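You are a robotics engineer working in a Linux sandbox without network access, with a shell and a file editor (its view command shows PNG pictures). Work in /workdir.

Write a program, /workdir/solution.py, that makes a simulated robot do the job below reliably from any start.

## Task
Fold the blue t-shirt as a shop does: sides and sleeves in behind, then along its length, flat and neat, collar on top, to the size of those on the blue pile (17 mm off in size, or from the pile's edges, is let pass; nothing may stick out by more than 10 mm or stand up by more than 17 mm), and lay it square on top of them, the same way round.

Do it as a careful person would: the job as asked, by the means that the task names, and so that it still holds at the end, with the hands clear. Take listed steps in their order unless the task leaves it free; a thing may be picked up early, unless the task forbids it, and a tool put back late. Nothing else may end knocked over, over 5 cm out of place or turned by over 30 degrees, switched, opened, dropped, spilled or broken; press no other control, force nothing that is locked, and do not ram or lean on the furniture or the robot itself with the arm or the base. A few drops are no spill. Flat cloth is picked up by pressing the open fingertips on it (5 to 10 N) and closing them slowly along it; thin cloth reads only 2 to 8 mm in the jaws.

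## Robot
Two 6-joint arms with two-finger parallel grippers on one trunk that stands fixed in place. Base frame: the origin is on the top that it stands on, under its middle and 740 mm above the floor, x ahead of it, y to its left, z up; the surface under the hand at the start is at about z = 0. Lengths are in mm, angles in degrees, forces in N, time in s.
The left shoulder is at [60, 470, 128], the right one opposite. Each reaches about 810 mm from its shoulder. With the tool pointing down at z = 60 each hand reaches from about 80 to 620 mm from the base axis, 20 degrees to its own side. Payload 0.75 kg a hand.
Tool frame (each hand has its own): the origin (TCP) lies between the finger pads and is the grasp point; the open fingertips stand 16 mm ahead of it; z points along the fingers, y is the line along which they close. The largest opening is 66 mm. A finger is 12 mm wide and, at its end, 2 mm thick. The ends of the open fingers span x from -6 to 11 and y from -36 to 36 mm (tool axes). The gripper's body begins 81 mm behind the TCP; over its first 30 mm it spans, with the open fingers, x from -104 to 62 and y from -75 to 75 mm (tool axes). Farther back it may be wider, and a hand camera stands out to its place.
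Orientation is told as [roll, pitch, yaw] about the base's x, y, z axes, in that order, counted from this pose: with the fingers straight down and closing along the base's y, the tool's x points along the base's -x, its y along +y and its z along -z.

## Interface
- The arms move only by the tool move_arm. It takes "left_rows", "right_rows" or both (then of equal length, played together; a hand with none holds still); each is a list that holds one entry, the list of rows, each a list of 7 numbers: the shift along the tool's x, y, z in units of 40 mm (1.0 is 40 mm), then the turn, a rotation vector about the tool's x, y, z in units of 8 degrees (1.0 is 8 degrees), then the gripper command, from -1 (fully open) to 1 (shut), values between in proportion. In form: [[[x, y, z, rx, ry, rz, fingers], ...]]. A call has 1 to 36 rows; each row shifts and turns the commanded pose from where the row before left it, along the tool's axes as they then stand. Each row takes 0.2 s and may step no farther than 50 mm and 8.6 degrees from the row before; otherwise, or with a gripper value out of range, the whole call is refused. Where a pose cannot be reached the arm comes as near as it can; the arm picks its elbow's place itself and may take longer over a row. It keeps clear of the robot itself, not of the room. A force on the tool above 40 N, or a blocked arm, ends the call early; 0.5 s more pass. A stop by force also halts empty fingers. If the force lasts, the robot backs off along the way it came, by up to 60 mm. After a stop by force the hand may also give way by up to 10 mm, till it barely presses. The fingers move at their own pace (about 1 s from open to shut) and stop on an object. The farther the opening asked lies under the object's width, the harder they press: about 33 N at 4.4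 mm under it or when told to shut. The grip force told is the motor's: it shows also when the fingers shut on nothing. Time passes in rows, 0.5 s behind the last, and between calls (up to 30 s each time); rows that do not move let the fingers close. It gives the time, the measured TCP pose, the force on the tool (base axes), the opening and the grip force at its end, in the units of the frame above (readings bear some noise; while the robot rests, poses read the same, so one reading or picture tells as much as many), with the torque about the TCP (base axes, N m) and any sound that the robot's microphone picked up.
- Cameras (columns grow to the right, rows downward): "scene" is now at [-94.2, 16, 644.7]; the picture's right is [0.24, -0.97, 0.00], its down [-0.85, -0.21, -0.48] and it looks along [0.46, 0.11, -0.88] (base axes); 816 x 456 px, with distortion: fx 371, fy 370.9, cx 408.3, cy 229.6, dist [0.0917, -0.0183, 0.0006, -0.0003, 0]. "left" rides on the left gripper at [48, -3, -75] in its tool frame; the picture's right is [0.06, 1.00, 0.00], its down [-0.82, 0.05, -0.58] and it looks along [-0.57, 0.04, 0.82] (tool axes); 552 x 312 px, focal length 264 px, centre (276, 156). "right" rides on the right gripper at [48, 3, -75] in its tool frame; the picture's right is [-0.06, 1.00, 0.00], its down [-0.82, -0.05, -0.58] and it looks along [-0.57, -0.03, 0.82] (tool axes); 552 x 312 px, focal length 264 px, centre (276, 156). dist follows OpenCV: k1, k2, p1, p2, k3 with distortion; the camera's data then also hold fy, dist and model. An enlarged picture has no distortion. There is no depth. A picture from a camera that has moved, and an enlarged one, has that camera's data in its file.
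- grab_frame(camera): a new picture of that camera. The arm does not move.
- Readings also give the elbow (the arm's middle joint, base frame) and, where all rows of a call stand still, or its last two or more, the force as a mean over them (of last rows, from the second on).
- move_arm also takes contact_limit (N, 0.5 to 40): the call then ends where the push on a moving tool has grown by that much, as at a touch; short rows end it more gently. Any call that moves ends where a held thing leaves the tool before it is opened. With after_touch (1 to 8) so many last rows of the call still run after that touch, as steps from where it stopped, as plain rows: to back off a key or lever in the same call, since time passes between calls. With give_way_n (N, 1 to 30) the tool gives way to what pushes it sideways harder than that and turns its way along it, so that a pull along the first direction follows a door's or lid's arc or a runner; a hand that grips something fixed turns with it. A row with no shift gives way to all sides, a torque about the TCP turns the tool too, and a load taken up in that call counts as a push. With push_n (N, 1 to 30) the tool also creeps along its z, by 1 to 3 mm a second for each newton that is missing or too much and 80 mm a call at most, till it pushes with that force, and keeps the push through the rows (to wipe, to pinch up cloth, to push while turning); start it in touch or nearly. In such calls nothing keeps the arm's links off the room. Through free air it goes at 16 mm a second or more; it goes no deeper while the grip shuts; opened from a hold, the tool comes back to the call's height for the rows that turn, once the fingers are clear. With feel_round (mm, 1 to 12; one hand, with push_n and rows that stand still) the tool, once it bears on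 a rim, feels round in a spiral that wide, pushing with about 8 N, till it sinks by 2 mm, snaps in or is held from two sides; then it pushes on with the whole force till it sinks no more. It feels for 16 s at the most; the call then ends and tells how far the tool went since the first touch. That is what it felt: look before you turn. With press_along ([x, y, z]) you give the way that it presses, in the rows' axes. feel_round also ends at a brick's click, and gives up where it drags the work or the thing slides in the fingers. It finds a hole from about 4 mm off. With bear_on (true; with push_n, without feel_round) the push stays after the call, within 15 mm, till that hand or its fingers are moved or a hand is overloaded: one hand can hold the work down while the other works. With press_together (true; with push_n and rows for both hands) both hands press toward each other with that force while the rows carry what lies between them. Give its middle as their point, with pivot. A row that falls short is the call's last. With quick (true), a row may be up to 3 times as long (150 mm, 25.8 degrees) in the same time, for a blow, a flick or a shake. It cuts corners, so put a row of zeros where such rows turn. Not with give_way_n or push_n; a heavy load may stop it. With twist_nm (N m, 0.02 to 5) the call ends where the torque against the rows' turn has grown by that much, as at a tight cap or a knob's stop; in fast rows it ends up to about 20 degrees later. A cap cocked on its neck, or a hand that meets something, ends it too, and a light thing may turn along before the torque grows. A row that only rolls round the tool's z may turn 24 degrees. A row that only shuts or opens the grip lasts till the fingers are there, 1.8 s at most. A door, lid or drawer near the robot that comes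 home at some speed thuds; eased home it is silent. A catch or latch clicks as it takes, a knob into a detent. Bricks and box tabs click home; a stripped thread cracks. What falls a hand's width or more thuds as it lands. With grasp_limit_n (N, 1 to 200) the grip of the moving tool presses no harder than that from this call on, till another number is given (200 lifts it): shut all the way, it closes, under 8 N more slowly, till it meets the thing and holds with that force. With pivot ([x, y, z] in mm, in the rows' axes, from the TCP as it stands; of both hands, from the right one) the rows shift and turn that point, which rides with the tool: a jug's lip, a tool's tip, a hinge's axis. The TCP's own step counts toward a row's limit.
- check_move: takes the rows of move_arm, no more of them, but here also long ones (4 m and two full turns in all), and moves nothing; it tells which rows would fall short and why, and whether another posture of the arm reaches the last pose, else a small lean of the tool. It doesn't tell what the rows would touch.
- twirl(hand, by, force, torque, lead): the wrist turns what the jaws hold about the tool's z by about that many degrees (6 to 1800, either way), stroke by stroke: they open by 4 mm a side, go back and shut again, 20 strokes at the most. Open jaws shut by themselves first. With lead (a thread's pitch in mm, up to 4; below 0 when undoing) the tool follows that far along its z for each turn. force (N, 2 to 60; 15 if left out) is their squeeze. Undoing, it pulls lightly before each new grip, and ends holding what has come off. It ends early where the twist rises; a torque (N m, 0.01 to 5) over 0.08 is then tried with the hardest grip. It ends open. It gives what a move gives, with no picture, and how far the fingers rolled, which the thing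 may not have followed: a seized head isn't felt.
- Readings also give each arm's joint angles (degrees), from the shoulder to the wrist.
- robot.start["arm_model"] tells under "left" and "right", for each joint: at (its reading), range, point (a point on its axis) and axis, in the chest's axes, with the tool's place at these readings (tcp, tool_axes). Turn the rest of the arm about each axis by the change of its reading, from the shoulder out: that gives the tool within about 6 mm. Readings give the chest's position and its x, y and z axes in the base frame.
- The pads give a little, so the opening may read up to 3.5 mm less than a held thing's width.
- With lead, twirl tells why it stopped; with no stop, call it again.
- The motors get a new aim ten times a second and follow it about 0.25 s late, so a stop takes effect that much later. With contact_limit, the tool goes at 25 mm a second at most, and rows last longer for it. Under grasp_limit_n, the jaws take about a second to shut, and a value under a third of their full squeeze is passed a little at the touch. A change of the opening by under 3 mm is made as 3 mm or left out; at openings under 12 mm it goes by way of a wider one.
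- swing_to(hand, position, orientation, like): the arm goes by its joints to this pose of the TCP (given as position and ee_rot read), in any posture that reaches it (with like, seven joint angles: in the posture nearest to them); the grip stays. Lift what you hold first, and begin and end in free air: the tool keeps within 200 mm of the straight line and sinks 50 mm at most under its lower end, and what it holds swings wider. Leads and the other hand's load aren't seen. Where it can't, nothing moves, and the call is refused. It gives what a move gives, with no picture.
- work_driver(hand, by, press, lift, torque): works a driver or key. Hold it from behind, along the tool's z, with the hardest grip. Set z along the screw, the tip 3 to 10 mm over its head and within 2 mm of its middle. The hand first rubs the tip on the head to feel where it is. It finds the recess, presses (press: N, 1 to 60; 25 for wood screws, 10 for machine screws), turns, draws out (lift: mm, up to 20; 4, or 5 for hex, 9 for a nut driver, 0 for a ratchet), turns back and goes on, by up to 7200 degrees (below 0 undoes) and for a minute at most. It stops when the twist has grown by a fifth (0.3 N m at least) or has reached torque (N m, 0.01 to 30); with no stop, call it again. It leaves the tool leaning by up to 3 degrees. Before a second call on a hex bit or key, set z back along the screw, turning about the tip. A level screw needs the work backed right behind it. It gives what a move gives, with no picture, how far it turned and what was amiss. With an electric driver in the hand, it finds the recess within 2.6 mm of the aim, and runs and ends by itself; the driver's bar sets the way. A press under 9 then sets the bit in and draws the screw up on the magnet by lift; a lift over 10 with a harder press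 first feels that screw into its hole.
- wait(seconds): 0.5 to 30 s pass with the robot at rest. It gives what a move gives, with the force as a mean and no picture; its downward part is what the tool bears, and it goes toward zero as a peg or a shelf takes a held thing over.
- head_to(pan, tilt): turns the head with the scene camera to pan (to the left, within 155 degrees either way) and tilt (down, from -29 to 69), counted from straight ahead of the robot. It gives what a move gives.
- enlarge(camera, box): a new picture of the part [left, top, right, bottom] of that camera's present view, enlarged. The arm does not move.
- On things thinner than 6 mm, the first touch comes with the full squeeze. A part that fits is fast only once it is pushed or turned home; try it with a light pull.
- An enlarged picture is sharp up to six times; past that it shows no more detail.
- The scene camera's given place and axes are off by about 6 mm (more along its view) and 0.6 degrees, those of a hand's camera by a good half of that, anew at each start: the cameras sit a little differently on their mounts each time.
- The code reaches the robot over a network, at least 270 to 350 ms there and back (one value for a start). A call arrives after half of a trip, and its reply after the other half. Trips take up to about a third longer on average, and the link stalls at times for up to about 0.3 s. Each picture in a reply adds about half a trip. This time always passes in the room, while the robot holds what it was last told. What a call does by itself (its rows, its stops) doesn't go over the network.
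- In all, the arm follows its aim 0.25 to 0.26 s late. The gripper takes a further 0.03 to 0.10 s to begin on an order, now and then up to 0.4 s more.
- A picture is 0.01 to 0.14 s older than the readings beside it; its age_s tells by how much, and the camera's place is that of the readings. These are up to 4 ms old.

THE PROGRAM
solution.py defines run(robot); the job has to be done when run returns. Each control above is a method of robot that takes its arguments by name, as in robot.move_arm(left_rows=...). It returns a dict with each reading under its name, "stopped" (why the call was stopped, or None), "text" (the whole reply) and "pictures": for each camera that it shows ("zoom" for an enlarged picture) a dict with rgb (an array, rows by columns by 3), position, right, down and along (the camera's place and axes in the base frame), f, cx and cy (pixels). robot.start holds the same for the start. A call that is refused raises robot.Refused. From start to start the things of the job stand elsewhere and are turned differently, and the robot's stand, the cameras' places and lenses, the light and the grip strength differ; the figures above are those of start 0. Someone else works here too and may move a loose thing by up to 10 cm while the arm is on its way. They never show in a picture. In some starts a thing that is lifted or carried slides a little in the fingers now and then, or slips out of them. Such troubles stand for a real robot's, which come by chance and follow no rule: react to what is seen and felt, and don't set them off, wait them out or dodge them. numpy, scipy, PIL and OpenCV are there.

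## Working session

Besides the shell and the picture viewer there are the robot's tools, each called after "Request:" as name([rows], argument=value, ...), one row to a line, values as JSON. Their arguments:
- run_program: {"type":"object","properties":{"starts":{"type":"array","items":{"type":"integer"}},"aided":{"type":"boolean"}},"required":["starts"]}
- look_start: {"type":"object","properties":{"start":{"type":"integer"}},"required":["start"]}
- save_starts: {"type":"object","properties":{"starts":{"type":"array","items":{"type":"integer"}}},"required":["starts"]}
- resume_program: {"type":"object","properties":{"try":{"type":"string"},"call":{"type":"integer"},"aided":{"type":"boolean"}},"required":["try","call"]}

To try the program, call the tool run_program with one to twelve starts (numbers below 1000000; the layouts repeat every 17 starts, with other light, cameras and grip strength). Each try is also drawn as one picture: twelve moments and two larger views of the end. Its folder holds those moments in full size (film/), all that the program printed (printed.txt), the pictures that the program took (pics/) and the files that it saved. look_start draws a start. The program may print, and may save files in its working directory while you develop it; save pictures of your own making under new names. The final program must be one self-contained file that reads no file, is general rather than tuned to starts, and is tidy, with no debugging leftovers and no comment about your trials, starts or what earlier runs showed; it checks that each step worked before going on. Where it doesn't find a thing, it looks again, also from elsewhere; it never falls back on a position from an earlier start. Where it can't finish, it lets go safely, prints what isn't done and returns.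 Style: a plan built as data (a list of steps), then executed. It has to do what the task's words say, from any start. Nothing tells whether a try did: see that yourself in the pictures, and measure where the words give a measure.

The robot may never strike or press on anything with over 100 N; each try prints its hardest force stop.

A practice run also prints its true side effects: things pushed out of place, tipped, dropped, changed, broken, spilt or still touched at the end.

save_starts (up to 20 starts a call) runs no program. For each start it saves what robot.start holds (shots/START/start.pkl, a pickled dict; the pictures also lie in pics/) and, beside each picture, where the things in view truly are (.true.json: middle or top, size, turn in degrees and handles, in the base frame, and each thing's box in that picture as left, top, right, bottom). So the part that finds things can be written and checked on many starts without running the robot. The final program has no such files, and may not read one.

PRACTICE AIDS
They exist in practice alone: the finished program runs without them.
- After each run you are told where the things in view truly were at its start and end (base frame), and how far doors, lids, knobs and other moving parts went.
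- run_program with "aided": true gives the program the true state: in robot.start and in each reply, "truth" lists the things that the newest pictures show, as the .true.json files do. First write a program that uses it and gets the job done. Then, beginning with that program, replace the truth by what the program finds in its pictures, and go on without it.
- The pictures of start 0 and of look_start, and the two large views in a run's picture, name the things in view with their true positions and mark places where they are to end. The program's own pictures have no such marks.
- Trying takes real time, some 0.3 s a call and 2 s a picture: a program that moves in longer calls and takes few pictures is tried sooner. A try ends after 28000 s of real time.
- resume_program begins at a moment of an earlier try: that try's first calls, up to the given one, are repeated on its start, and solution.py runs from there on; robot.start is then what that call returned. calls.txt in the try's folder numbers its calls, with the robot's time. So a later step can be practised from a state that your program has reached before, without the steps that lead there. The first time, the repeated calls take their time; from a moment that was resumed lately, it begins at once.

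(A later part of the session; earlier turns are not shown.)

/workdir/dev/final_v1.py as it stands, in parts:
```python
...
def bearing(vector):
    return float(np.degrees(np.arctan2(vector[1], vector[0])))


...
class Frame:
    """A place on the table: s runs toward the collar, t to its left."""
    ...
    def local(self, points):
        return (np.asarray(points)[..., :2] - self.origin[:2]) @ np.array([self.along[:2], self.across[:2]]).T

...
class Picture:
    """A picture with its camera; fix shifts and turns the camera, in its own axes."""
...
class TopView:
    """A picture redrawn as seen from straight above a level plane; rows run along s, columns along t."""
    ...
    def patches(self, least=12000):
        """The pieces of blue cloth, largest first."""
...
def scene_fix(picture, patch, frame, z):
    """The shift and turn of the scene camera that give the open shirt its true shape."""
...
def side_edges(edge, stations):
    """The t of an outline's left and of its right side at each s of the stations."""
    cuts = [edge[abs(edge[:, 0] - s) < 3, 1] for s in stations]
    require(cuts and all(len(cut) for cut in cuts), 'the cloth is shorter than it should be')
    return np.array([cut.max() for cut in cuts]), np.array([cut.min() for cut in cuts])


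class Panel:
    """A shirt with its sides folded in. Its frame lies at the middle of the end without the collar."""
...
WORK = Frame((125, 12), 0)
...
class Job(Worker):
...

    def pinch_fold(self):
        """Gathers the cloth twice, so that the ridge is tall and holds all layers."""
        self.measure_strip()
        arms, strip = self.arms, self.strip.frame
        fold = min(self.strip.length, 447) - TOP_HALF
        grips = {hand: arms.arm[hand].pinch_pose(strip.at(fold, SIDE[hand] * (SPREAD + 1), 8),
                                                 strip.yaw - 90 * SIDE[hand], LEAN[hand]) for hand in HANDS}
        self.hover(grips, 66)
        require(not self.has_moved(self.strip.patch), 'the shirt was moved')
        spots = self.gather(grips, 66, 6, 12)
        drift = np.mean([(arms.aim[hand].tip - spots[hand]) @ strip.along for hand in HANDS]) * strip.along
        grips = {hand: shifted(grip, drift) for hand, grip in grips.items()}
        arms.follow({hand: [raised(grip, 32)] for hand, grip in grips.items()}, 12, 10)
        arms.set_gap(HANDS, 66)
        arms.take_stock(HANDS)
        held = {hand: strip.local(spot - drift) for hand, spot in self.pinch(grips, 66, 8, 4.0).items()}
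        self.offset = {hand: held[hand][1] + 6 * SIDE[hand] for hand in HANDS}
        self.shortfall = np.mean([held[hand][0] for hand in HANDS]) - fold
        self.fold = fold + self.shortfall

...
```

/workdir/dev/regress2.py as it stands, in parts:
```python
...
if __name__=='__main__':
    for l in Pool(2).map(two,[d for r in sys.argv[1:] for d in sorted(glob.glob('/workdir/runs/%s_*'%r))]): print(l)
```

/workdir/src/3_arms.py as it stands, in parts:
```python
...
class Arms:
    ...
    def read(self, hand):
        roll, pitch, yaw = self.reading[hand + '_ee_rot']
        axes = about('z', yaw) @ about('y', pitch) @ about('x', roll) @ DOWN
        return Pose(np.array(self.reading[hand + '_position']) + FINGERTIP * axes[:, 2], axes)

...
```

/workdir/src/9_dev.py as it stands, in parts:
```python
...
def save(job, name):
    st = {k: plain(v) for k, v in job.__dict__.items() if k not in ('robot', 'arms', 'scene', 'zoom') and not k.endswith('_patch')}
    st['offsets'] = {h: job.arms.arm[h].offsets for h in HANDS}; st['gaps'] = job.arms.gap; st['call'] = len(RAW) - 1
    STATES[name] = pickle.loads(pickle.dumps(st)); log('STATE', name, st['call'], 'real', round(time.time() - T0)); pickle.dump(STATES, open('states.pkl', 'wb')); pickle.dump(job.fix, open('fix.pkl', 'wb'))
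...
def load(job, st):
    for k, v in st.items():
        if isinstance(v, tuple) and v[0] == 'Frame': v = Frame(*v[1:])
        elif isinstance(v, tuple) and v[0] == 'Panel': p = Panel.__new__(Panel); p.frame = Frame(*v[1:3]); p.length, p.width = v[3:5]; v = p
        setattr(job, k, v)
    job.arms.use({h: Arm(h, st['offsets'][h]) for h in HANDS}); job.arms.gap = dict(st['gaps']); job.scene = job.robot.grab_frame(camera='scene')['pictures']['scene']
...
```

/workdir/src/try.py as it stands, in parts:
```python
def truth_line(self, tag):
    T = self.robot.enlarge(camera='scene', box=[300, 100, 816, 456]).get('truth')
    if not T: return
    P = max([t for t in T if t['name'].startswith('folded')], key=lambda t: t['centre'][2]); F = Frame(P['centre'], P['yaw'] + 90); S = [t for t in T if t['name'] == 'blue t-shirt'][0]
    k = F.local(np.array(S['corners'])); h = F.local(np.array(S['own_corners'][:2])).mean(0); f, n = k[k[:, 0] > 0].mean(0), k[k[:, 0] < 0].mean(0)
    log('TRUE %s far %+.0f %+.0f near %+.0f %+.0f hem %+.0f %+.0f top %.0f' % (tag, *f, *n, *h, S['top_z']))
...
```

Request:
run_program(starts=[5000,5001,5002,5003,5004,5005,5006,5007,5008,5009,5010,5011])

```text
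start 5000: the program ran to its end; ended at 257 s after 118 calls; force stops 0; side effects: none; picture: runs/034_start5000/film.png
truly, at the start (base frame, mm): blue t-shirt middle [279.0, 216.0, 2.0], its own corners (two of the hem, then the upper outer ends) [[16.0, 328.0, 2.0], [90.0, 3.0, 2.0], [446.0, -5.0, 3.0], [335.0, 488.0, 3.0]], the middle of its top edge [477.0, 261.0, 2.0], 100% lying open; folded blue t-shirt middle [182.0, -240.0, 31.0], turned -83.0 degrees; folded blue t-shirt middle [196.0, -242.0, 10.0], turned -86.0 degrees
truly, at the end (base frame, mm): blue t-shirt middle [175.0, -241.0, 53.0], its own corners (two of the hem, then the upper outer ends) [[273.0, -207.0, 48.0], [286.0, -250.0, 56.0], [209.0, -178.0, 64.0], [208.0, -286.0, 51.0]], the middle of its top edge [286.0, -225.0, 49.0], 27% lying open; folded blue t-shirt middle [182.0, -240.0, 31.0], turned -83.0 degrees; folded blue t-shirt middle [196.0, -242.0, 10.0], turned -86.0 degrees
The shirt lies folded and square on the pile.

start 5001: the program ran to its end; ended at 270 s after 122 calls; force stops 0; side effects: none; picture: runs/034_start5001/film.png
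truly, at the start (base frame, mm): blue t-shirt middle [299.0, 110.0, 2.0], its own corners (two of the hem, then the upper outer ends) [[81.0, 295.0, 2.0], [55.0, -37.0, 2.0], [394.0, -150.0, 3.0], [433.0, 353.0, 3.0]], the middle of its top edge [501.0, 95.0, 2.0], 100% lying open; folded blue t-shirt middle [108.0, -236.0, 31.0], turned -94.0 degrees; folded blue t-shirt middle [117.0, -249.0, 10.0], turned -97.0 degrees
truly, at the end (base frame, mm): blue t-shirt middle [104.0, -241.0, 53.0], its own corners (two of the hem, then the upper outer ends) [[193.0, -229.0, 51.0], [188.0, -271.0, 50.0], [173.0, -207.0, 56.0], [146.0, -290.0, 54.0]], the middle of its top edge [221.0, -235.0, 42.0], 28% lying open; folded blue t-shirt middle [108.0, -236.0, 31.0], turned -94.0 degrees; folded blue t-shirt middle [117.0, -249.0, 10.0], turned -97.0 degrees
The shirt lies folded and square on the pile.

start 5002: the program ran to its end; ended at 272 s after 129 calls; force stops 0; side effects: none; picture: runs/034_start5002/film.png
truly, at the start (base frame, mm): blue t-shirt middle [276.0, 220.0, 2.0], its own corners (two of the hem, then the upper outer ends) [[2.0, 301.0, 2.0], [112.0, -14.0, 2.0], [467.0, 20.0, 3.0], [301.0, 496.0, 3.0]], the middle of its top edge [467.0, 287.0, 2.0], 100% lying open; folded blue t-shirt middle [192.0, -231.0, 31.0], turned -89.0 degrees; folded blue t-shirt middle [203.0, -239.0, 10.0], turned -92.0 degrees
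truly, at the end (base frame, mm): blue t-shirt middle [186.0, -233.0, 52.0], its own corners (two of the hem, then the upper outer ends) [[286.0, -211.0, 49.0], [285.0, -272.0, 46.0], [236.0, -175.0, 56.0], [217.0, -286.0, 52.0]], the middle of its top edge [300.0, -229.0, 43.0], 27% lying open; folded blue t-shirt middle [192.0, -231.0, 31.0], turned -89.0 degrees; folded blue t-shirt middle [203.0, -239.0, 10.0], turned -92.0 degrees
The shirt lies folded and square on the pile.

start 5003: the program ran to its end; ended at 261 s after 124 calls; force stops 0; side effects: none; picture: runs/034_start5003/film.png
truly, at the start (base frame, mm): blue t-shirt middle [277.0, 122.0, 2.0], its own corners (two of the hem, then the upper outer ends) [[9.0, 220.0, 2.0], [98.0, -101.0, 2.0], [455.0, -91.0, 3.0], [320.0, 395.0, 3.0]], the middle of its top edge [472.0, 176.0, 2.0], 100% lying open; folded blue t-shirt middle [168.0, -257.0, 31.0], turned -114.0 degrees; folded blue t-shirt middle [173.0, -264.0, 10.0], turned -117.0 degrees
truly, at the end (base frame, mm): blue t-shirt middle [159.0, -256.0, 52.0], its own corners (two of the hem, then the upper outer ends) [[251.0, -296.0, 47.0], [235.0, -327.0, 49.0], [228.0, -221.0, 57.0], [170.0, -324.0, 51.0]], the middle of its top edge [251.0, -307.0, 43.0], 26% lying open; folded blue t-shirt middle [168.0, -257.0, 31.0], turned -114.0 degrees; folded blue t-shirt middle [173.0, -264.0, 10.0], turned -117.0 degrees
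The shirt lies folded and square on the pile.

start 5004: the program ran to its end; ended at 239 s after 110 calls; force stops 0; side effects: none; picture: runs/034_start5004/film.png
truly, at the start (base frame, mm): blue t-shirt middle [293.0, 178.0, 2.0], its own corners (two of the hem, then the upper outer ends) [[46.0, 321.0, 2.0], [79.0, -11.0, 2.0], [431.0, -62.0, 2.0], [383.0, 440.0, 3.0]], the middle of its top edge [495.0, 197.0, 2.0], 100% lying open; folded blue t-shirt middle [214.0, -211.0, 31.0], turned -106.0 degrees; folded blue t-shirt middle [221.0, -222.0, 10.0], turned -108.0 degrees
truly, at the end (base frame, mm): blue t-shirt middle [206.0, -203.0, 53.0], its own corners (two of the hem, then the upper outer ends) [[285.0, -212.0, 46.0], [290.0, -254.0, 47.0], [265.0, -159.0, 65.0], [241.0, -262.0, 52.0]], the middle of its top edge [315.0, -233.0, 43.0], 28% lying open; folded blue t-shirt middle [214.0, -212.0, 31.0], turned -106.0 degrees; folded blue t-shirt middle [221.0, -222.0, 10.0], turned -108.0 degrees
The shirt lies folded and square on the pile.

start 5005: the program ran to its end; ended at 277 s after 126 calls; force stops 0; side effects: none; picture: runs/034_start5005/film.png
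truly, at the start (base frame, mm): blue t-shirt middle [289.0, 208.0, 2.0], its own corners (two of the hem, then the upper outer ends) [[24.0, 313.0, 2.0], [105.0, -10.0, 2.0], [462.0, -9.0, 3.0], [339.0, 480.0, 3.0]], the middle of its top edge [486.0, 257.0, 2.0], 100% lying open; folded blue t-shirt middle [250.0, -201.0, 31.0], turned -82.0 degrees; folded blue t-shirt middle [264.0, -202.0, 10.0], turned -85.0 degrees
truly, at the end (base frame, mm): blue t-shirt middle [240.0, -205.0, 53.0], its own corners (two of the hem, then the upper outer ends) [[332.0, -192.0, 49.0], [306.0, -233.0, 54.0], [286.0, -137.0, 60.0], [276.0, -262.0, 51.0]], the middle of its top edge [351.0, -177.0, 43.0], 27% lying open; folded blue t-shirt middle [250.0, -201.0, 31.0], turned -82.0 degrees; folded blue t-shirt middle [264.0, -202.0, 10.0], turned -85.0 degrees
The shirt lies folded and square on the pile.

start 5006: the program ran to its end; ended at 260 s after 121 calls; force stops 0; side effects: none; picture: runs/034_start5006/film.png
truly, at the start (base frame, mm): blue t-shirt middle [306.0, 121.0, 2.0], its own corners (two of the hem, then the upper outer ends) [[73.0, 286.0, 2.0], [76.0, -47.0, 2.0], [423.0, -130.0, 3.0], [419.0, 374.0, 3.0]], the middle of its top edge [509.0, 123.0, 2.0], 100% lying open; folded blue t-shirt middle [169.0, -247.0, 31.0], turned -92.0 degrees; folded blue t-shirt middle [180.0, -257.0, 10.0], turned -94.0 degrees
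truly, at the end (base frame, mm): blue t-shirt middle [151.0, -247.0, 53.0], its own corners (two of the hem, then the upper outer ends) [[240.0, -232.0, 47.0], [249.0, -265.0, 50.0], [202.0, -191.0, 67.0], [183.0, -308.0, 52.0]], the middle of its top edge [265.0, -262.0, 43.0], 27% lying open; folded blue t-shirt middle [169.0, -247.0, 31.0], turned -92.0 degrees; folded blue t-shirt middle [180.0, -257.0, 10.0], turned -94.0 degrees
The shirt lies folded and square on the pile.

start 5007: the program ran to its end; ended at 253 s after 114 calls; force stops 0; side effects: none; picture: runs/034_start5007/film.png
truly, at the start (base frame, mm): blue t-shirt middle [286.0, 111.0, 2.0], its own corners (two of the hem, then the upper outer ends) [[18.0, 209.0, 2.0], [107.0, -112.0, 2.0], [464.0, -102.0, 3.0], [329.0, 384.0, 3.0]], the middle of its top edge [481.0, 165.0, 2.0], 100% lying open; folded blue t-shirt middle [201.0, -236.0, 31.0], turned -113.0 degrees; folded blue t-shirt middle [206.0, -242.0, 10.0], turned -115.0 degrees
truly, at the end (base frame, mm): blue t-shirt middle [203.0, -233.0, 53.0], its own corners (two of the hem, then the upper outer ends) [[291.0, -263.0, 50.0], [277.0, -283.0, 56.0], [267.0, -197.0, 60.0], [223.0, -292.0, 52.0]], the middle of its top edge [298.0, -278.0, 43.0], 27% lying open; folded blue t-shirt middle [201.0, -236.0, 31.0], turned -112.0 degrees; folded blue t-shirt middle [206.0, -242.0, 10.0], turned -115.0 degrees
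The shirt lies folded and square on the pile.

start 5008: the program ran to its end; ended at 255 s after 116 calls; force stops 0; side effects: none; picture: runs/034_start5008/film.png
truly, at the start (base frame, mm): blue t-shirt middle [284.0, 219.0, 2.0], its own corners (two of the hem, then the upper outer ends) [[12.0, 307.0, 2.0], [114.0, -10.0, 2.0], [470.0, 14.0, 3.0], [316.0, 494.0, 3.0]], the middle of its top edge [477.0, 281.0, 2.0], 100% lying open; folded blue t-shirt middle [212.0, -159.0, 31.0], turned -76.0 degrees; folded blue t-shirt middle [226.0, -158.0, 10.0], turned -79.0 degrees
truly, at the end (base frame, mm): blue t-shirt middle [203.0, -160.0, 52.0], its own corners (two of the hem, then the upper outer ends) [[293.0, -89.0, 46.0], [306.0, -168.0, 51.0], [234.0, -90.0, 58.0], [251.0, -208.0, 53.0]], the middle of its top edge [312.0, -139.0, 44.0], 27% lying open; folded blue t-shirt middle [212.0, -159.0, 31.0], turned -76.0 degrees; folded blue t-shirt middle [226.0, -158.0, 10.0], turned -79.0 degrees
The shirt lies folded and square on the pile.

start 5009: the program ran to its end; ended at 270 s after 120 calls; force stops 0; side effects: none; picture: runs/034_start5009/film.png
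truly, at the start (base frame, mm): blue t-shirt middle [288.0, 166.0, 2.0], its own corners (two of the hem, then the upper outer ends) [[18.0, 258.0, 2.0], [115.0, -61.0, 2.0], [471.0, -42.0, 3.0], [324.0, 441.0, 3.0]], the middle of its top edge [482.0, 225.0, 2.0], 100% lying open; folded blue t-shirt middle [134.0, -231.0, 31.0], turned -98.0 degrees; folded blue t-shirt middle [143.0, -246.0, 10.0], turned -101.0 degrees
truly, at the end (base frame, mm): blue t-shirt middle [123.0, -227.0, 53.0], its own corners (two of the hem, then the upper outer ends) [[211.0, -232.0, 50.0], [202.0, -260.0, 48.0], [181.0, -171.0, 60.0], [162.0, -281.0, 53.0]], the middle of its top edge [242.0, -235.0, 43.0], 28% lying open; folded blue t-shirt middle [134.0, -231.0, 31.0], turned -98.0 degrees; folded blue t-shirt middle [143.0, -246.0, 10.0], turned -101.0 degrees
The shirt lies folded and square on the pile.

start 5010: the program ran to its end; ended at 289 s after 137 calls; force stops 0; side effects: none; picture: runs/034_start5010/film.png
truly, at the start (base frame, mm): blue t-shirt middle [271.0, 131.0, 2.0], its own corners (two of the hem, then the upper outer ends) [[1.0, 222.0, 2.0], [99.0, -96.0, 2.0], [455.0, -77.0, 3.0], [305.0, 405.0, 2.0]], the middle of its top edge [465.0, 190.0, 2.0], 100% lying open; folded blue t-shirt middle [263.0, -305.0, 31.0], turned -114.0 degrees; folded blue t-shirt middle [268.0, -311.0, 10.0], turned -117.0 degrees
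truly, at the end (base frame, mm): blue t-shirt middle [261.0, -273.0, 53.0], its own corners (two of the hem, then the upper outer ends) [[357.0, -278.0, 51.0], [360.0, -300.0, 53.0], [312.0, -215.0, 63.0], [293.0, -323.0, 51.0]], the middle of its top edge [371.0, -291.0, 45.0], 27% lying open; folded blue t-shirt middle [273.0, -276.0, 31.0], turned -94.0 degrees; folded blue t-shirt middle [283.0, -287.0, 10.0], turned -96.0 degrees
The shirt lies folded and square on the pile.

start 5011: the program ran to its end; ended at 254 s after 116 calls; force stops 0; side effects: none; picture: runs/034_start5011/film.png
truly, at the start (base frame, mm): blue t-shirt middle [262.0, 162.0, 2.0], its own corners (two of the hem, then the upper outer ends) [[-14.0, 234.0, 2.0], [106.0, -77.0, 2.0], [460.0, -32.0, 3.0], [277.0, 439.0, 3.0]], the middle of its top edge [451.0, 236.0, 2.0], 100% lying open; folded blue t-shirt middle [160.0, -218.0, 31.0], turned -72.0 degrees; folded blue t-shirt middle [173.0, -218.0, 10.0], turned -75.0 degrees
truly, at the end (base frame, mm): blue t-shirt middle [149.0, -223.0, 52.0], its own corners (two of the hem, then the upper outer ends) [[234.0, -206.0, 52.0], [253.0, -223.0, 55.0], [165.0, -151.0, 58.0], [213.0, -256.0, 52.0]], the middle of its top edge [257.0, -195.0, 43.0], 27% lying open; folded blue t-shirt middle [160.0, -218.0, 31.0], turned -72.0 degrees; folded blue t-shirt middle [173.0, -218.0, 10.0], turned -75.0 degrees
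The shirt lies folded and square on the pile.
```

```bash
cd /workdir; cat runs/034_start5006/printed.txt; ls runs/034_start5006 runs/034_start5006/film; ls runs/034_start5006/pics | tail -8; cat dev/fin.py | head -50
```

```text
The shirt lies folded and square on the pile.
runs/034_start5006:
calls.txt
film
film.png
pics
printed.txt
solution.py

runs/034_start5006/film:
00_0s.png
01_13s.png
02_30s.png
03_48s.png
04_67s.png
05_85s.png
06_107s.png
07_128s.png
08_154s.png
09_187s.png
10_231s.png
11_260s.png
120_zoom.json
120_zoom.png
149_zoom.json
149_zoom.png
150_zoom.json
150_zoom.png
152_scene.json
152_scene.png
"""fin.py run starts: final scene view warped in my pile frame with true corners"""
import sys,pickle,glob,json,numpy as np,cv2
from PIL import Image
exec(open('/workdir/src/1_geometry.py').read()); exec(open('/workdir/src/2_vision.py').read())
def pic(f,fix):
    j=json.load(open(f[:-4]+'.json')); j['rgb']=np.array(Image.open(f).convert('RGB')); return Picture(j,fix)
def load(run,s):
    d=f'/workdir/runs/{run}_start{s}'; raw=pickle.load(open(d+'/raw.pkl','rb')); st=pickle.load(open(d+'/states.pkl','rb'))['end']
    Z=list(zip([r for r in raw if r[0]=='enlarge'],sorted(glob.glob(d+'/pics/*_zoom.png'))))
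    T=[r[3]['truth'] for r in raw if len(r[3].get('truth',[]))>2][-1]; P=max([t for t in T if t['name'].startswith('folded')],key=lambda t:t['centre'][2]); F=Frame(P['centre'],P['yaw']+90); S=[t for t in T if t['name']=='blue t-shirt'][0]
    return d,raw,st,Z,F,S
if __name__=='__main__':
  ims=[]; c=1.05
  for s in sys.argv[2:]:
    d,raw,st,Z,F,S=load(sys.argv[1],s); V=Frame(*st['pile'][1:])
    f=[f for r,f in Z if 'inspect' in r[1]][-1]
    im=TopView(pic(f,st['fix']),V,(-150,150),(-140,140),56,c).rgb.copy(); px=lambda s_,t_:(int((t_+140)/c),int((s_+150)/c))
    cv2.rectangle(im,px(-112,-90),px(112,90),(255,255,0),1)
    for p in S['corners']: cv2.circle(im,px(*F.local(np.array(p))),2,(0,255,0),-1)
    im=im[::-1,::-1].copy(); cv2.putText(im,f"{s} L{int(s)%17}",(4,16),0,.55,(255,255,255),2); ims.append(im)
    print(s,F.local(V.origin).round(),round(V.yaw-F.yaw,1))
  while len(ims)%6: ims.append(ims[0]*0)
  Image.fromarray(np.vstack([np.hstack(ims[i:i+6]) for i in range(0,len(ims),6)])).save('/tmp/t.png')
```

View /workdir/runs/034_start5006/film.png

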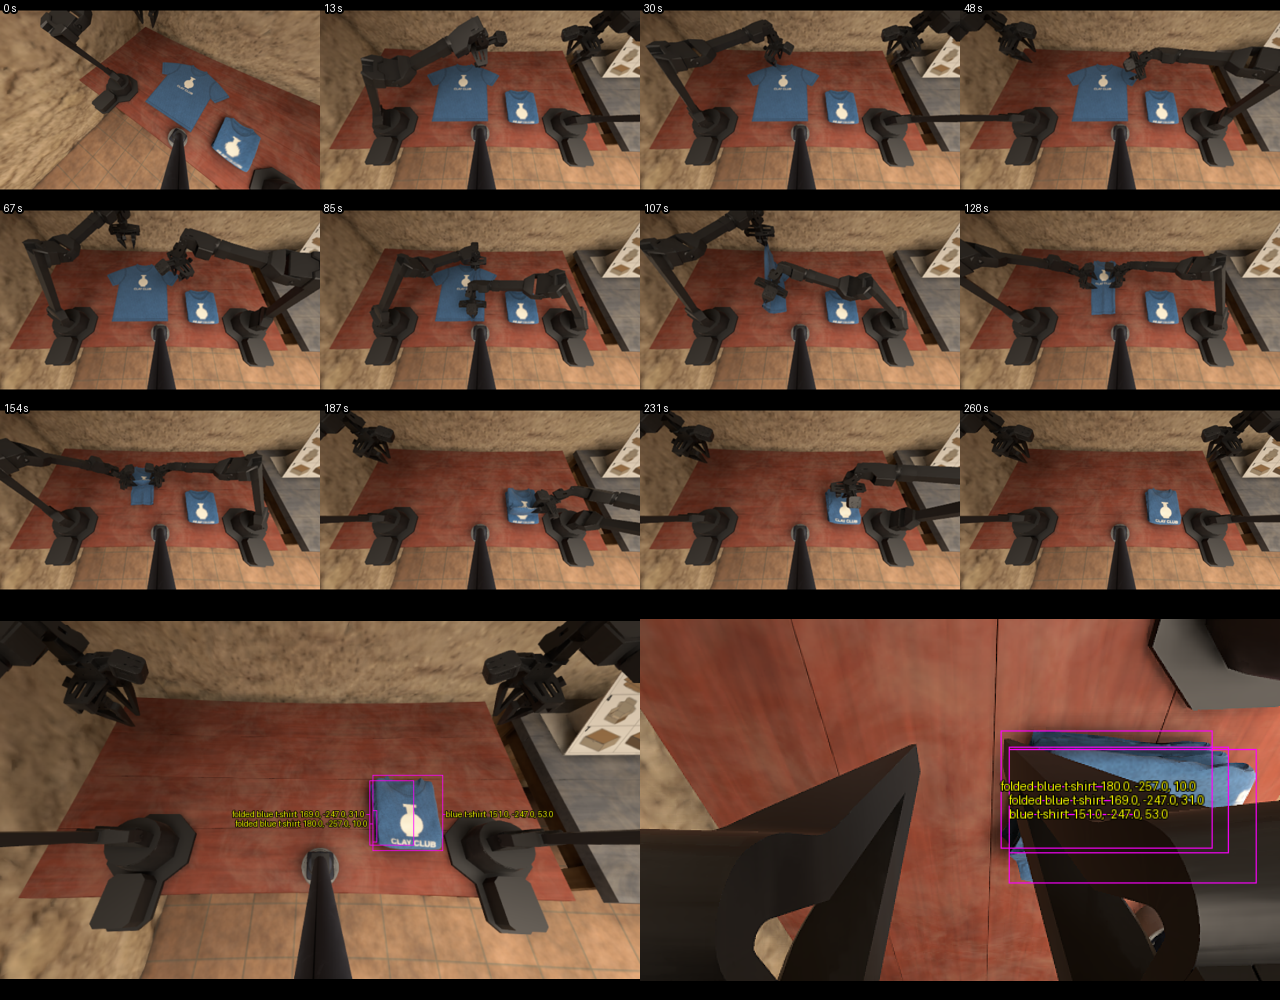

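```bash
cd /workdir; cat > dev/judge.py <<'E'
"""judge.py RUN [start:x,y,turn ...] : last zoom in the TRUE pile frame; camera fitted to the true open shirt"""
import sys,glob,json,numpy as np,cv2,importlib.util
from PIL import Image
sp=importlib.util.spec_from_file_location('sol','/workdir/dev/final_v1.py'); S=importlib.util.module_from_spec(sp); sp.loader.exec_module(S)
def data(f):
    j=json.load(open(f[:-4]+'.json')); j['rgb']=np.array(Image.open(f).convert('RGB')); return j
moved={int(a.split(':')[0]):eval(a.split(':')[1]) for a in sys.argv[2:]}; ims=[]; c=.72
for d in sorted(glob.glob('/workdir/runs/%s_*'%sys.argv[1])):
    n=int(d.split('start')[-1]); tr=json.load(open(f'/workdir/shots/{n%17}/pics/000_scene.true.json'))['things']
    sh=[t for t in tr if t['name']=='blue t-shirt'][0]; oc=np.array(sh['own_corners'])[:,:2]; hem=(oc[0]+oc[1])/2; T=S.Frame(hem,S.bearing(np.array(sh['neck'][:2])-hem))
    P=[t for t in tr if t['name'].startswith('folded') and t['centre'][2]>25]
    PILE=[(136,-213,18),(253,-287,-2),(182,-240,7),(108,-236,-4),(192,-231,1),(168,-257,-24),(214,-211,-16),(250,-201,8),(169,-247,-2),(201,-236,-23),(212,-159,14),(134,-231,-8),(263,-305,-24),(160,-218,18),(90,-190,0),(246,-283,27),(72,-223,18)]
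    F=S.Frame(moved[n][:2],moved[n][2]+90) if n in moved else S.Frame(PILE[n%17][:2],PILE[n%17][2])
    zs=sorted(glob.glob(d+'/pics/*_zoom.png')); z=data(zs[0]); p=S.TopView(S.Picture(z),T,(-30,480),(-290,290),2,1.5).patches()[0]; fix=S.scene_fix(S.Picture(z),p,T,2)
    last=S.Picture(data(zs[-1]),fix); v=S.TopView(last,F,(-150,150),(-115,115),55,c); e=F.local(S.TopView(last,F,(-190,230),(-180,180),55,1.).patches()[0].edge)
    l,r=S.side_edges(e,np.arange(-80,71,5.)); near=np.median(e[(e[:,0]<0)&(abs(e[:,1])<60),0]); far=e[(e[:,0]>0)&(abs(e[:,1])<70),0]
    print(n,'L%-2d'%(n%17),'near %+.0f far %+.0f..%+.0f | left %+.0f..%+.0f right %+.0f..%+.0f'%(near,np.median(far),far.max(),l.min(),l.max(),r.max(),r.min()))
    im=np.clip(v.rgb*1.1,0,255).astype('u1'); px=lambda s_,t_:(int((t_+115)/c),int((s_+150)/c))
    cv2.rectangle(im,px(-110,-90),px(110,90),(255,255,0),1); cv2.rectangle(im,px(-127,-107),px(127,107),(0,255,0),1)
    im=im[::-1,::-1].copy(); cv2.putText(im,f"{n} L{n%17}",(14,20),0,.6,(255,255,255),2); ims.append(im)
while len(ims)%6: ims.append(ims[0]*0)
Image.fromarray(np.vstack([np.hstack(ims[i:i+6]) for i in range(0,len(ims),6)])).save('/tmp/t.png')
E
python3 dev/judge.py 034 5010:273,-276,-94
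```

```text
5000 L2  near -115 far +106..+125 | left +92..+95 right -93..-95
5001 L3  near -114 far +111..+123 | left +88..+94 right -93..-101
5002 L4  near -115 far +105..+118 | left +90..+94 right -91..-96
5003 L5  near -118 far +99..+119 | left +86..+91 right -82..-105
5004 L6  near -123 far +101..+115 | left +84..+104 right -88..-90
5005 L7  near -121 far +100..+111 | left +91..+96 right -86..-95
5006 L8  near -123 far +94..+107 | left +90..+96 right -91..-95
5007 L9  near -123 far +102..+118 | left +86..+96 right -89..-92
5008 L10 near -116 far +100..+112 | left +90..+103 right -90..-100
5009 L11 near -117 far +107..+120 | left +87..+102 right -89..-92
5010 L12 near -127 far +95..+108 | left +90..+95 right -87..-99
5011 L13 near -116 far +102..+111 | left +92..+95 right -92..-100
```

View /tmp/t.png

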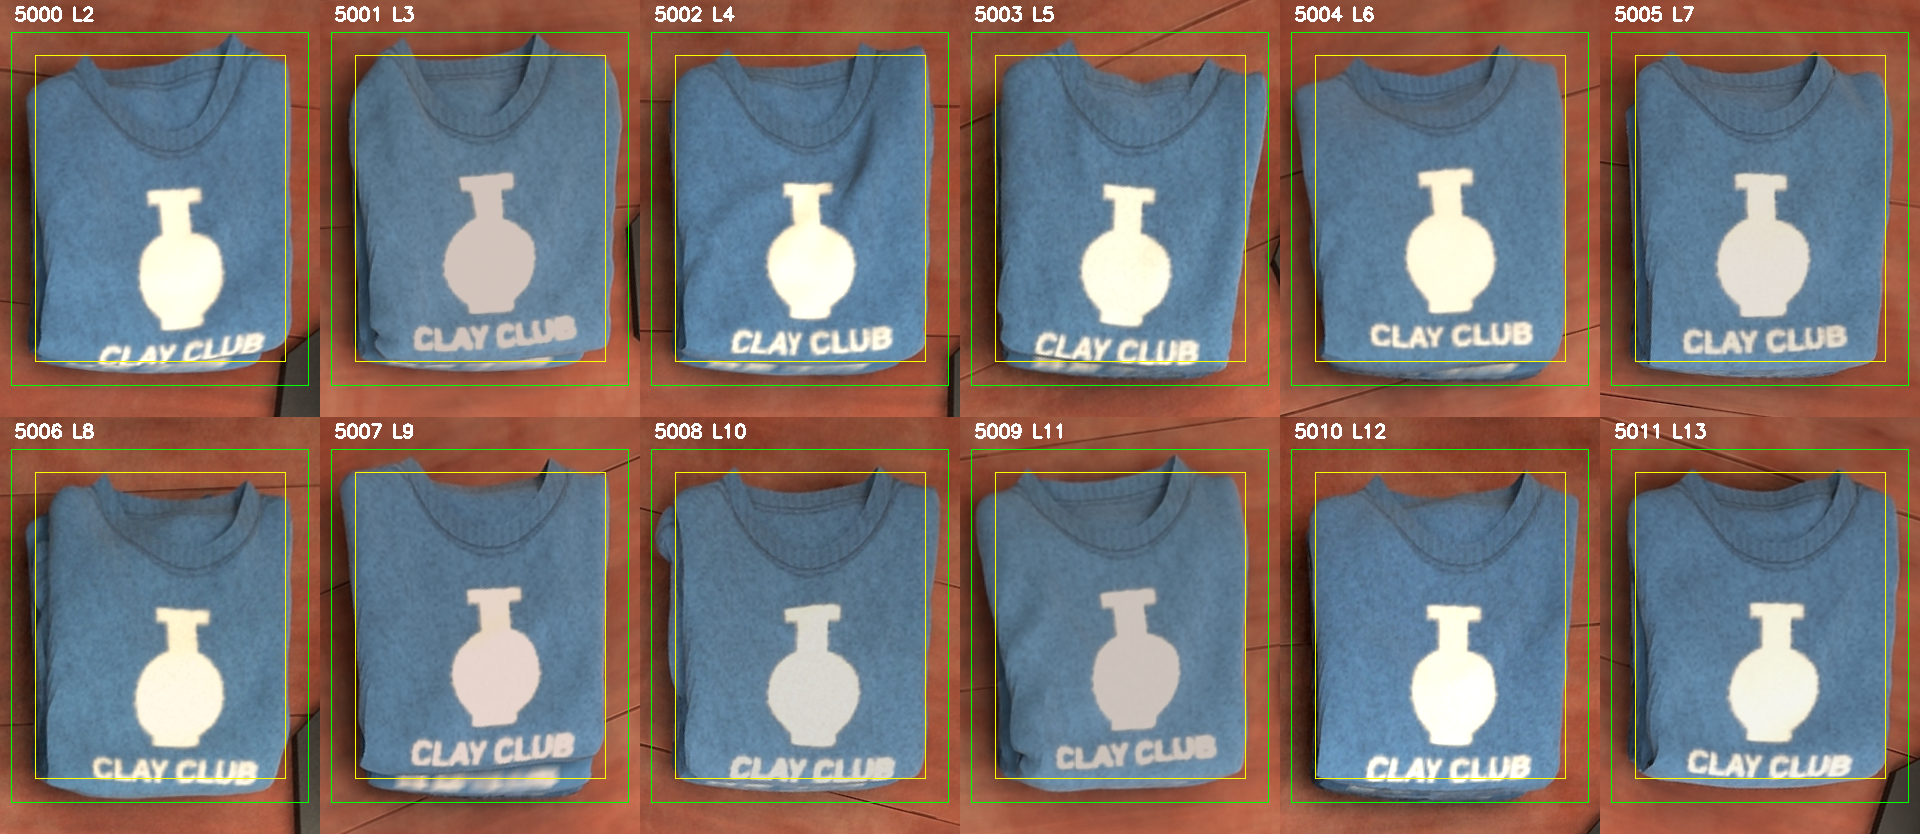

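```bash
cd /workdir; cat > dev/strips2.py <<'E'
"""strips2.py RUN : strip pictures of unaided final runs"""
import sys,glob,json,numpy as np,cv2,importlib.util
from PIL import Image
sp=importlib.util.spec_from_file_location('sol','/workdir/dev/final_v1.py'); S=importlib.util.module_from_spec(sp); sp.loader.exec_module(S)
def data(f):
    j=json.load(open(f[:-4]+'.json')); j['rgb']=np.array(Image.open(f).convert('RGB')); return j
ims=[]; c=1.35
for d in sorted(glob.glob('/workdir/runs/%s_*'%sys.argv[1])):
    n=int(d.split('start')[-1]); tr=json.load(open(f'/workdir/shots/{n%17}/pics/000_scene.true.json'))['things']
    sh=[t for t in tr if t['name']=='blue t-shirt'][0]; oc=np.array(sh['own_corners'])[:,:2]; hem=(oc[0]+oc[1])/2; T=S.Frame(hem,S.bearing(np.array(sh['neck'][:2])-hem))
    zs=sorted(glob.glob(d+'/pics/*_zoom.png')); z=data(zs[0]); p=S.TopView(S.Picture(z),T,(-30,480),(-290,290),2,1.5).patches()[0]; fix=S.scene_fix(S.Picture(z),p,T,2); M=S.WORK.moved(0,88); lays=0
    for f in zs[6:]:
        P=S.Picture(data(f),fix); ps=S.TopView(P,M,(-60,500),(-190,190),4,1.).patches()
        try: st=S.Panel(ps[0],0)
        except Exception: lays+=1; continue
        if 420<st.length<470 and ps[0].free.mean()>.93: break
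        lays+=1
    e=st.frame.local(ps[0].edge); l,r=S.side_edges(e,np.array([10,40,120,220,320,390.])); print(n,'lays',lays,'len %.0f'%st.length,'widths',(l-r).round())
    im=np.clip(S.TopView(P,st.frame,(-15,465),(-108,108),4,c).rgb*1.1,0,255).astype('u1')[::-1,::-1].copy(); cv2.putText(im,str(n),(4,200),0,.6,(255,255,255),2); ims.append(im)
Image.fromarray(np.hstack(ims)).save('/tmp/t.png')
E
python3 dev/strips2.py 034
```

```text
5000 lays 1 len 444 widths [159. 159. 164. 174. 179. 179.]
5001 lays 1 len 438 widths [157. 159. 164. 175. 178. 169.]
5002 lays 1 len 445 widths [162. 160. 165. 173. 173. 168.]
5003 lays 1 len 441 widths [159. 160. 167. 174. 177. 174.]
5004 lays 1 len 441 widths [151. 154. 165. 176. 181. 182.]
5005 lays 2 len 439 widths [160. 162. 163. 169. 171. 173.]
5006 lays 1 len 442 widths [149. 151. 157. 169. 175. 178.]
5007 lays 1 len 440 widths [151. 153. 165. 176. 181. 179.]
5008 lays 1 len 443 widths [166. 169. 172. 176. 175. 170.]
5009 lays 1 len 440 widths [142. 144. 154. 168. 176. 174.]
5010 lays 1 len 439 widths [144. 144. 159. 174. 178. 176.]
5011 lays 1 len 439 widths [140. 146. 158. 169. 176. 181.]
```

View /tmp/t.png

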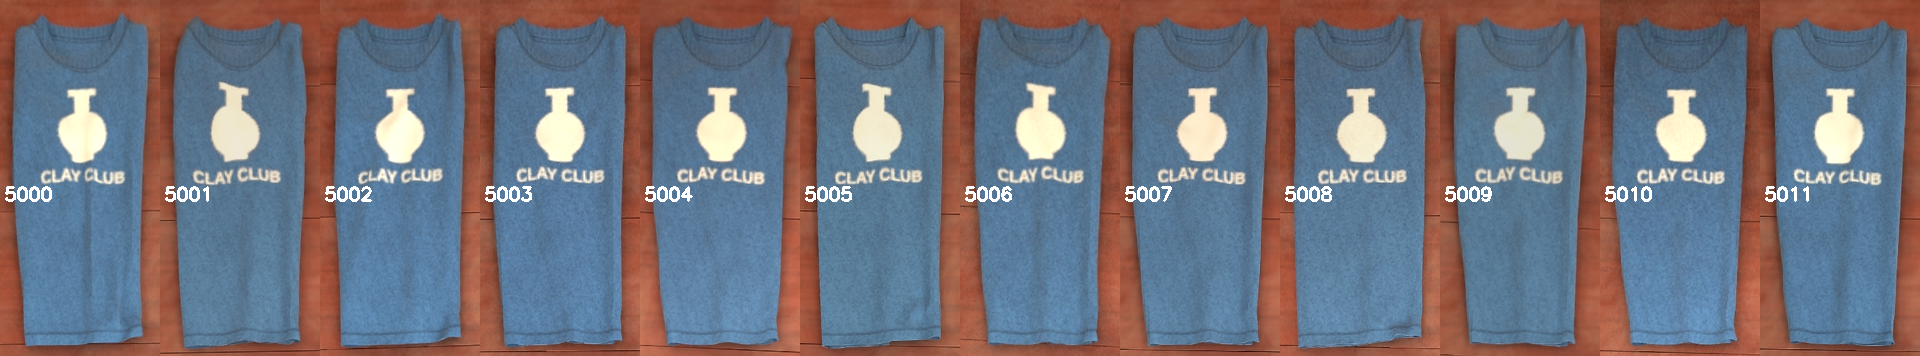

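```bash
cd /workdir; cat > /tmp/d.py <<'E'
import sys,glob,json,pickle,numpy as np,cv2,importlib.util
from PIL import Image
sp=importlib.util.spec_from_file_location('sol','/workdir/dev/final_v1.py'); S=importlib.util.module_from_spec(sp); sp.loader.exec_module(S)
def data(f):
    j=json.load(open(f[:-4]+'.json')); j['rgb']=np.array(Image.open(f).convert('RGB')); return j
rows=[]; ims={}
for d in sorted(glob.glob('runs/029_*')+glob.glob('runs/03[23]_*')):
    try:
        raw=pickle.load(open(d+'/raw.pkl','rb')); ST=pickle.load(open(d+'/states.pkl','rb')); st=ST[list(ST)[-1]]; fix=st['fix']
        zs=sorted(glob.glob(d+'/pics/*_zoom.png')); Z=[r for r in raw if r[0]=='enlarge']; wh=[r[1] for r in Z]
        i=[i for i,w in enumerate(wh) if 'pinch_fold' in w and 'find' in w][-1]; M=S.WORK.moved(0,88)
        p=S.TopView(S.Picture(data(zs[i]),fix),M,(-60,500),(-190,190),4,1.).patches()[0]; pn=S.Panel(p,0); l,r=S.side_edges(pn.frame.local(p.edge),np.array([30,220,390.]))
        k=[k for k,w in enumerate(wh) if k>i and ('square' in w or 'inspect' in w) and 'find' in w][0]
        T=Z[k][3]['truth']; Pl=max([t for t in T if t['name'].startswith('folded')],key=lambda t:t['centre'][2]); F=S.Frame(Pl['centre'],Pl['yaw']+90); sh=[t for t in T if t['name']=='blue t-shirt'][0]
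        h=F.local(np.array(sh['own_corners'][:2])); V=S.Frame(*st['pile'][1:]); pic=S.Picture(data(zs[k]),fix)
        e=V.local(S.TopView(pic,V,(-190,230),(-180,180),55,1.).patches()[0].edge); L,R=S.side_edges(e,np.arange(-80,81,5.))
        rows.append((d[-12:],*(l-r),h[0,1],h[1,1],h[0,1]-h[1,1],L.max(),np.median(L),R.min(),np.median(R),sh['top_z']))
        im=np.clip(S.TopView(pic,V,(-135,135),(-115,115),55,1.08).rgb*1.1,0,255).astype('u1')[::-1,::-1].copy(); cv2.putText(im,'%s w%.0f g%.0f'%(d[-3:],(l-r)[0],h[0,1]-h[1,1]),(4,16),0,.55,(255,255,255),2); ims[d[-12:]]=im
    except Exception as e: print(d,repr(e))
rows.sort(key=lambda r:r[1])
for r in rows: print(r[0],'strip %.0f %.0f %.0f  hem t %+3.0f %+3.0f gap %3.0f  left %.0f (%.0f) right %.0f (%.0f) top %.0f'%r[1:])
L=[ims[r[0]] for r in rows]
while len(L)%9: L.append(L[0]*0)
Image.fromarray(np.vstack([np.hstack(L[i:i+9]) for i in range(0,len(L),9)])).save('/tmp/t.png')
E
python3 /tmp/d.py
```

```text
runs/029_start114 IndexError('list index out of range')
runs/029_start119 IndexError('list index out of range')
runs/029_start120 IndexError('list index out of range')
runs/029_start122 IndexError('list index out of range')
runs/029_start123 IndexError('list index out of range')
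runs/029_start125 IndexError('list index out of range')
runs/029_start126 IndexError('list index out of range')
runs/029_start129 IndexError('list index out of range')
runs/029_start131 IndexError('list index out of range')
runs/029_start132 IndexError('list index out of range')
runs/029_start133 IndexError('list index out of range')
runs/029_start135 IndexError('list index out of range')
runs/033_start175 IndexError('list index out of range')
033_start170 strip 141 165 176  hem t  -7 -38 gap  31  left 95 (93) right -97 (-90) top 69
033_start186 strip 141 172 183  hem t  -3 -28 gap  24  left 98 (94) right -112 (-103) top 71
033_start182 strip 142 168 178  hem t  -4 -23 gap  19  left 93 (92) right -90 (-87) top 71
033_start179 strip 142 172 183  hem t  -5 -40 gap  34  left 88 (86) right -100 (-95) top 72
033_start203 strip 144 172 178  hem t  -3 -11 gap   8  left 98 (94) right -110 (-104) top 75
033_start177 strip 146 175 174  hem t  +2 -18 gap  20  left 94 (92) right -96 (-88) top 72
032_start151 strip 146 173 174  hem t  +7 -17 gap  24  left 102 (100) right -96 (-93) top 69
033_start183 strip 147 173 181  hem t  +2 -29 gap  32  left 97 (94) right -102 (-99) top 70
033_start185 strip 148 167 172  hem t  +4 -25 gap  29  left 102 (100) right -97 (-94) top 70
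032_start142 strip 148 169 169  hem t +28 -18 gap  46  left 94 (89) right -94 (-91) top 71
032_start150 strip 148 169 176  hem t +15 -23 gap  38  left 91 (88) right -99 (-94) top 68
032_start136 strip 148 173 175  hem t  +7 -30 gap  37  left 96 (93) right -102 (-95) top 69
032_start145 strip 149 167 172  hem t  +1 -34 gap  36  left 94 (91) right -90 (-88) top 71
032_start141 strip 150 171 181  hem t  -1 -22 gap  21  left 99 (92) right -101 (-95) top 69
033_start171 strip 150 170 176  hem t +17 -32 gap  49  left 108 (95) right -89 (-86) top 68
033_start173 strip 153 177 178  hem t +12 -24 gap  36  left 94 (91) right -103 (-100) top 72
032_start149 strip 154 173 177  hem t +10 -30 gap  40  left 98 (93) right -92 (-91) top 68
032_start169 strip 156 176 178  hem t +36 -20 gap  56  left 99 (96) right -101 (-100) top 68
032_start148 strip 159 164 161  hem t +30 -24 gap  54  left 97 (94) right -98 (-85) top 74
032_start138 strip 159 177 176  hem t  -1 -24 gap  23  left 96 (93) right -109 (-103) top 67
032_start152 strip 159 174 168  hem t +61  -6 gap  67  left 110 (107) right -108 (-94) top 74
032_start139 strip 160 170 153  hem t  +8 -19 gap  27  left 95 (92) right -103 (-101) top 73
033_start174 strip 165 176 182  hem t +26 -29 gap  54  left 101 (93) right -100 (-99) top 68
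```

View /tmp/t.png

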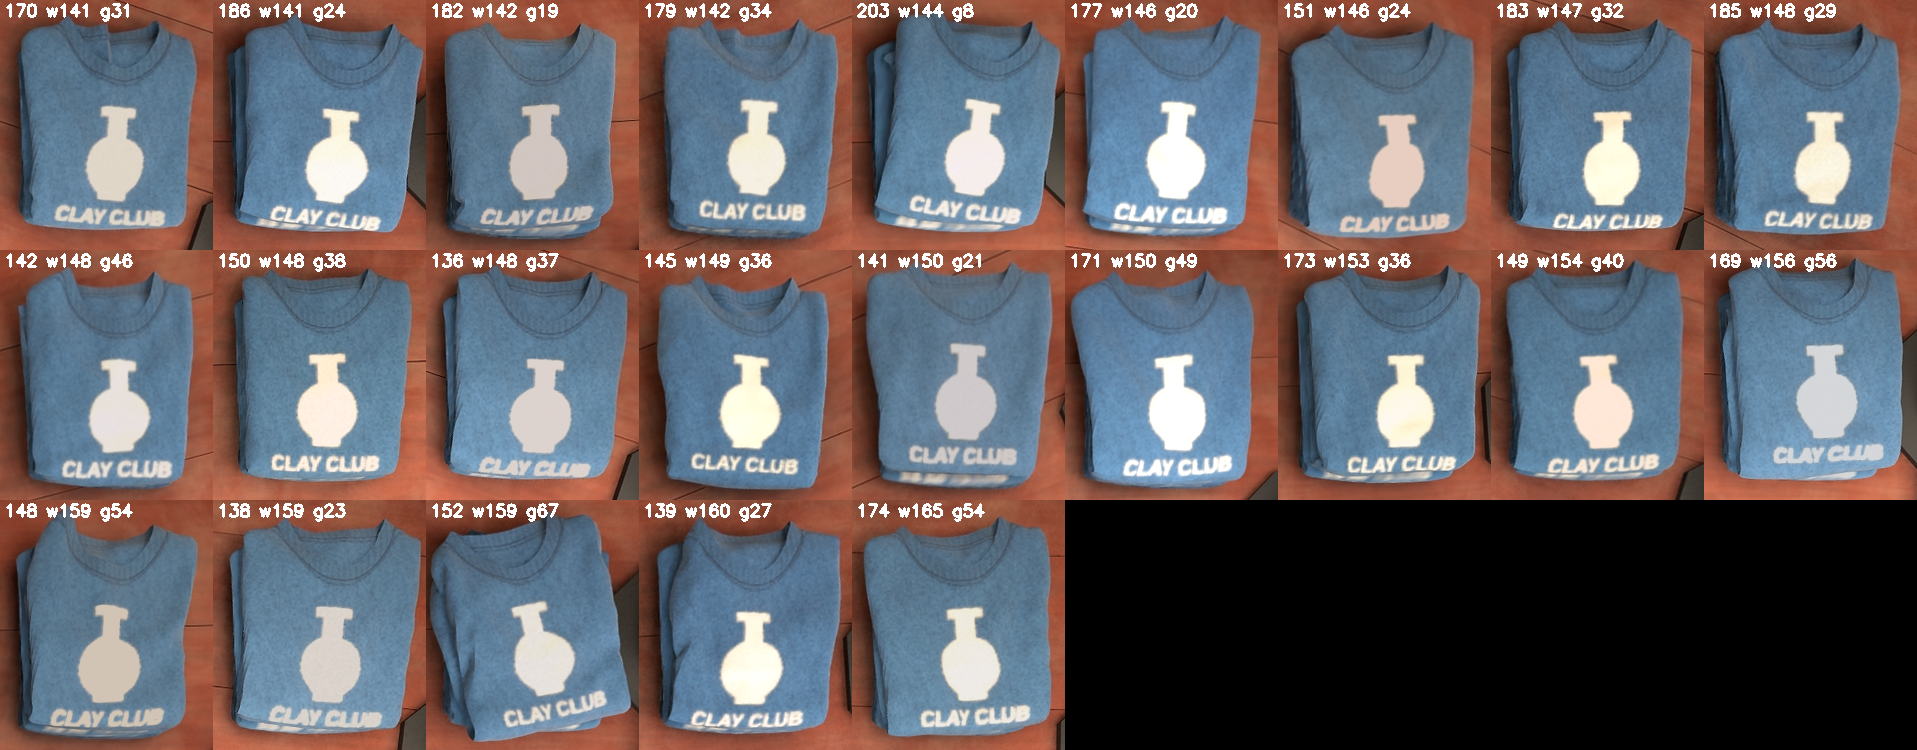

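```bash
cd /workdir; sed -n 50,75p runs/034_start5008/calls.txt | cut -c1-150; python3 - <<'E'
import glob,re
for d in sorted(glob.glob('runs/034_*')):
    L=open(d+'/calls.txt').read().split('\n'); k=[i for i,l in enumerate(L) if 'enlarge' in l]
    print(d[-4:],[b-a-1 for a,b in zip(k[5:],k[6:9])])
E
```

```text
50 81.7 s move_arm
51 89.0 s move_arm
52 90.7 s move_arm
53 94.6 s move_arm
54 95.8 s move_arm
55 96.9 s move_arm
56 100.3 s move_arm
57 101.9 s move_arm
58 105.1 s move_arm
59 106.1 s move_arm
60 107.2 s move_arm
61 107.6 s enlarge
62 109.2 s move_arm
63 110.7 s move_arm
64 114.5 s move_arm
65 114.9 s enlarge
66 115.5 s enlarge
67 116.2 s enlarge
68 119.9 s move_arm
69 120.3 s enlarge
70 122.4 s move_arm
71 125.1 s move_arm
72 126.7 s move_arm
73 130.7 s move_arm
74 132.7 s move_arm
75 133.9 s move_arm
5000 [13, 7, 0]
5001 [14, 9, 0]
5002 [13, 8, 0]
5003 [13, 3, 0]
5004 [12, 3, 0]
5005 [16, 9, 3]
5006 [15, 8, 0]
5007 [14, 3, 0]
5008 [15, 3, 0]
5009 [13, 9, 0]
5010 [13, 8, 0]
5011 [13, 3, 0]
```

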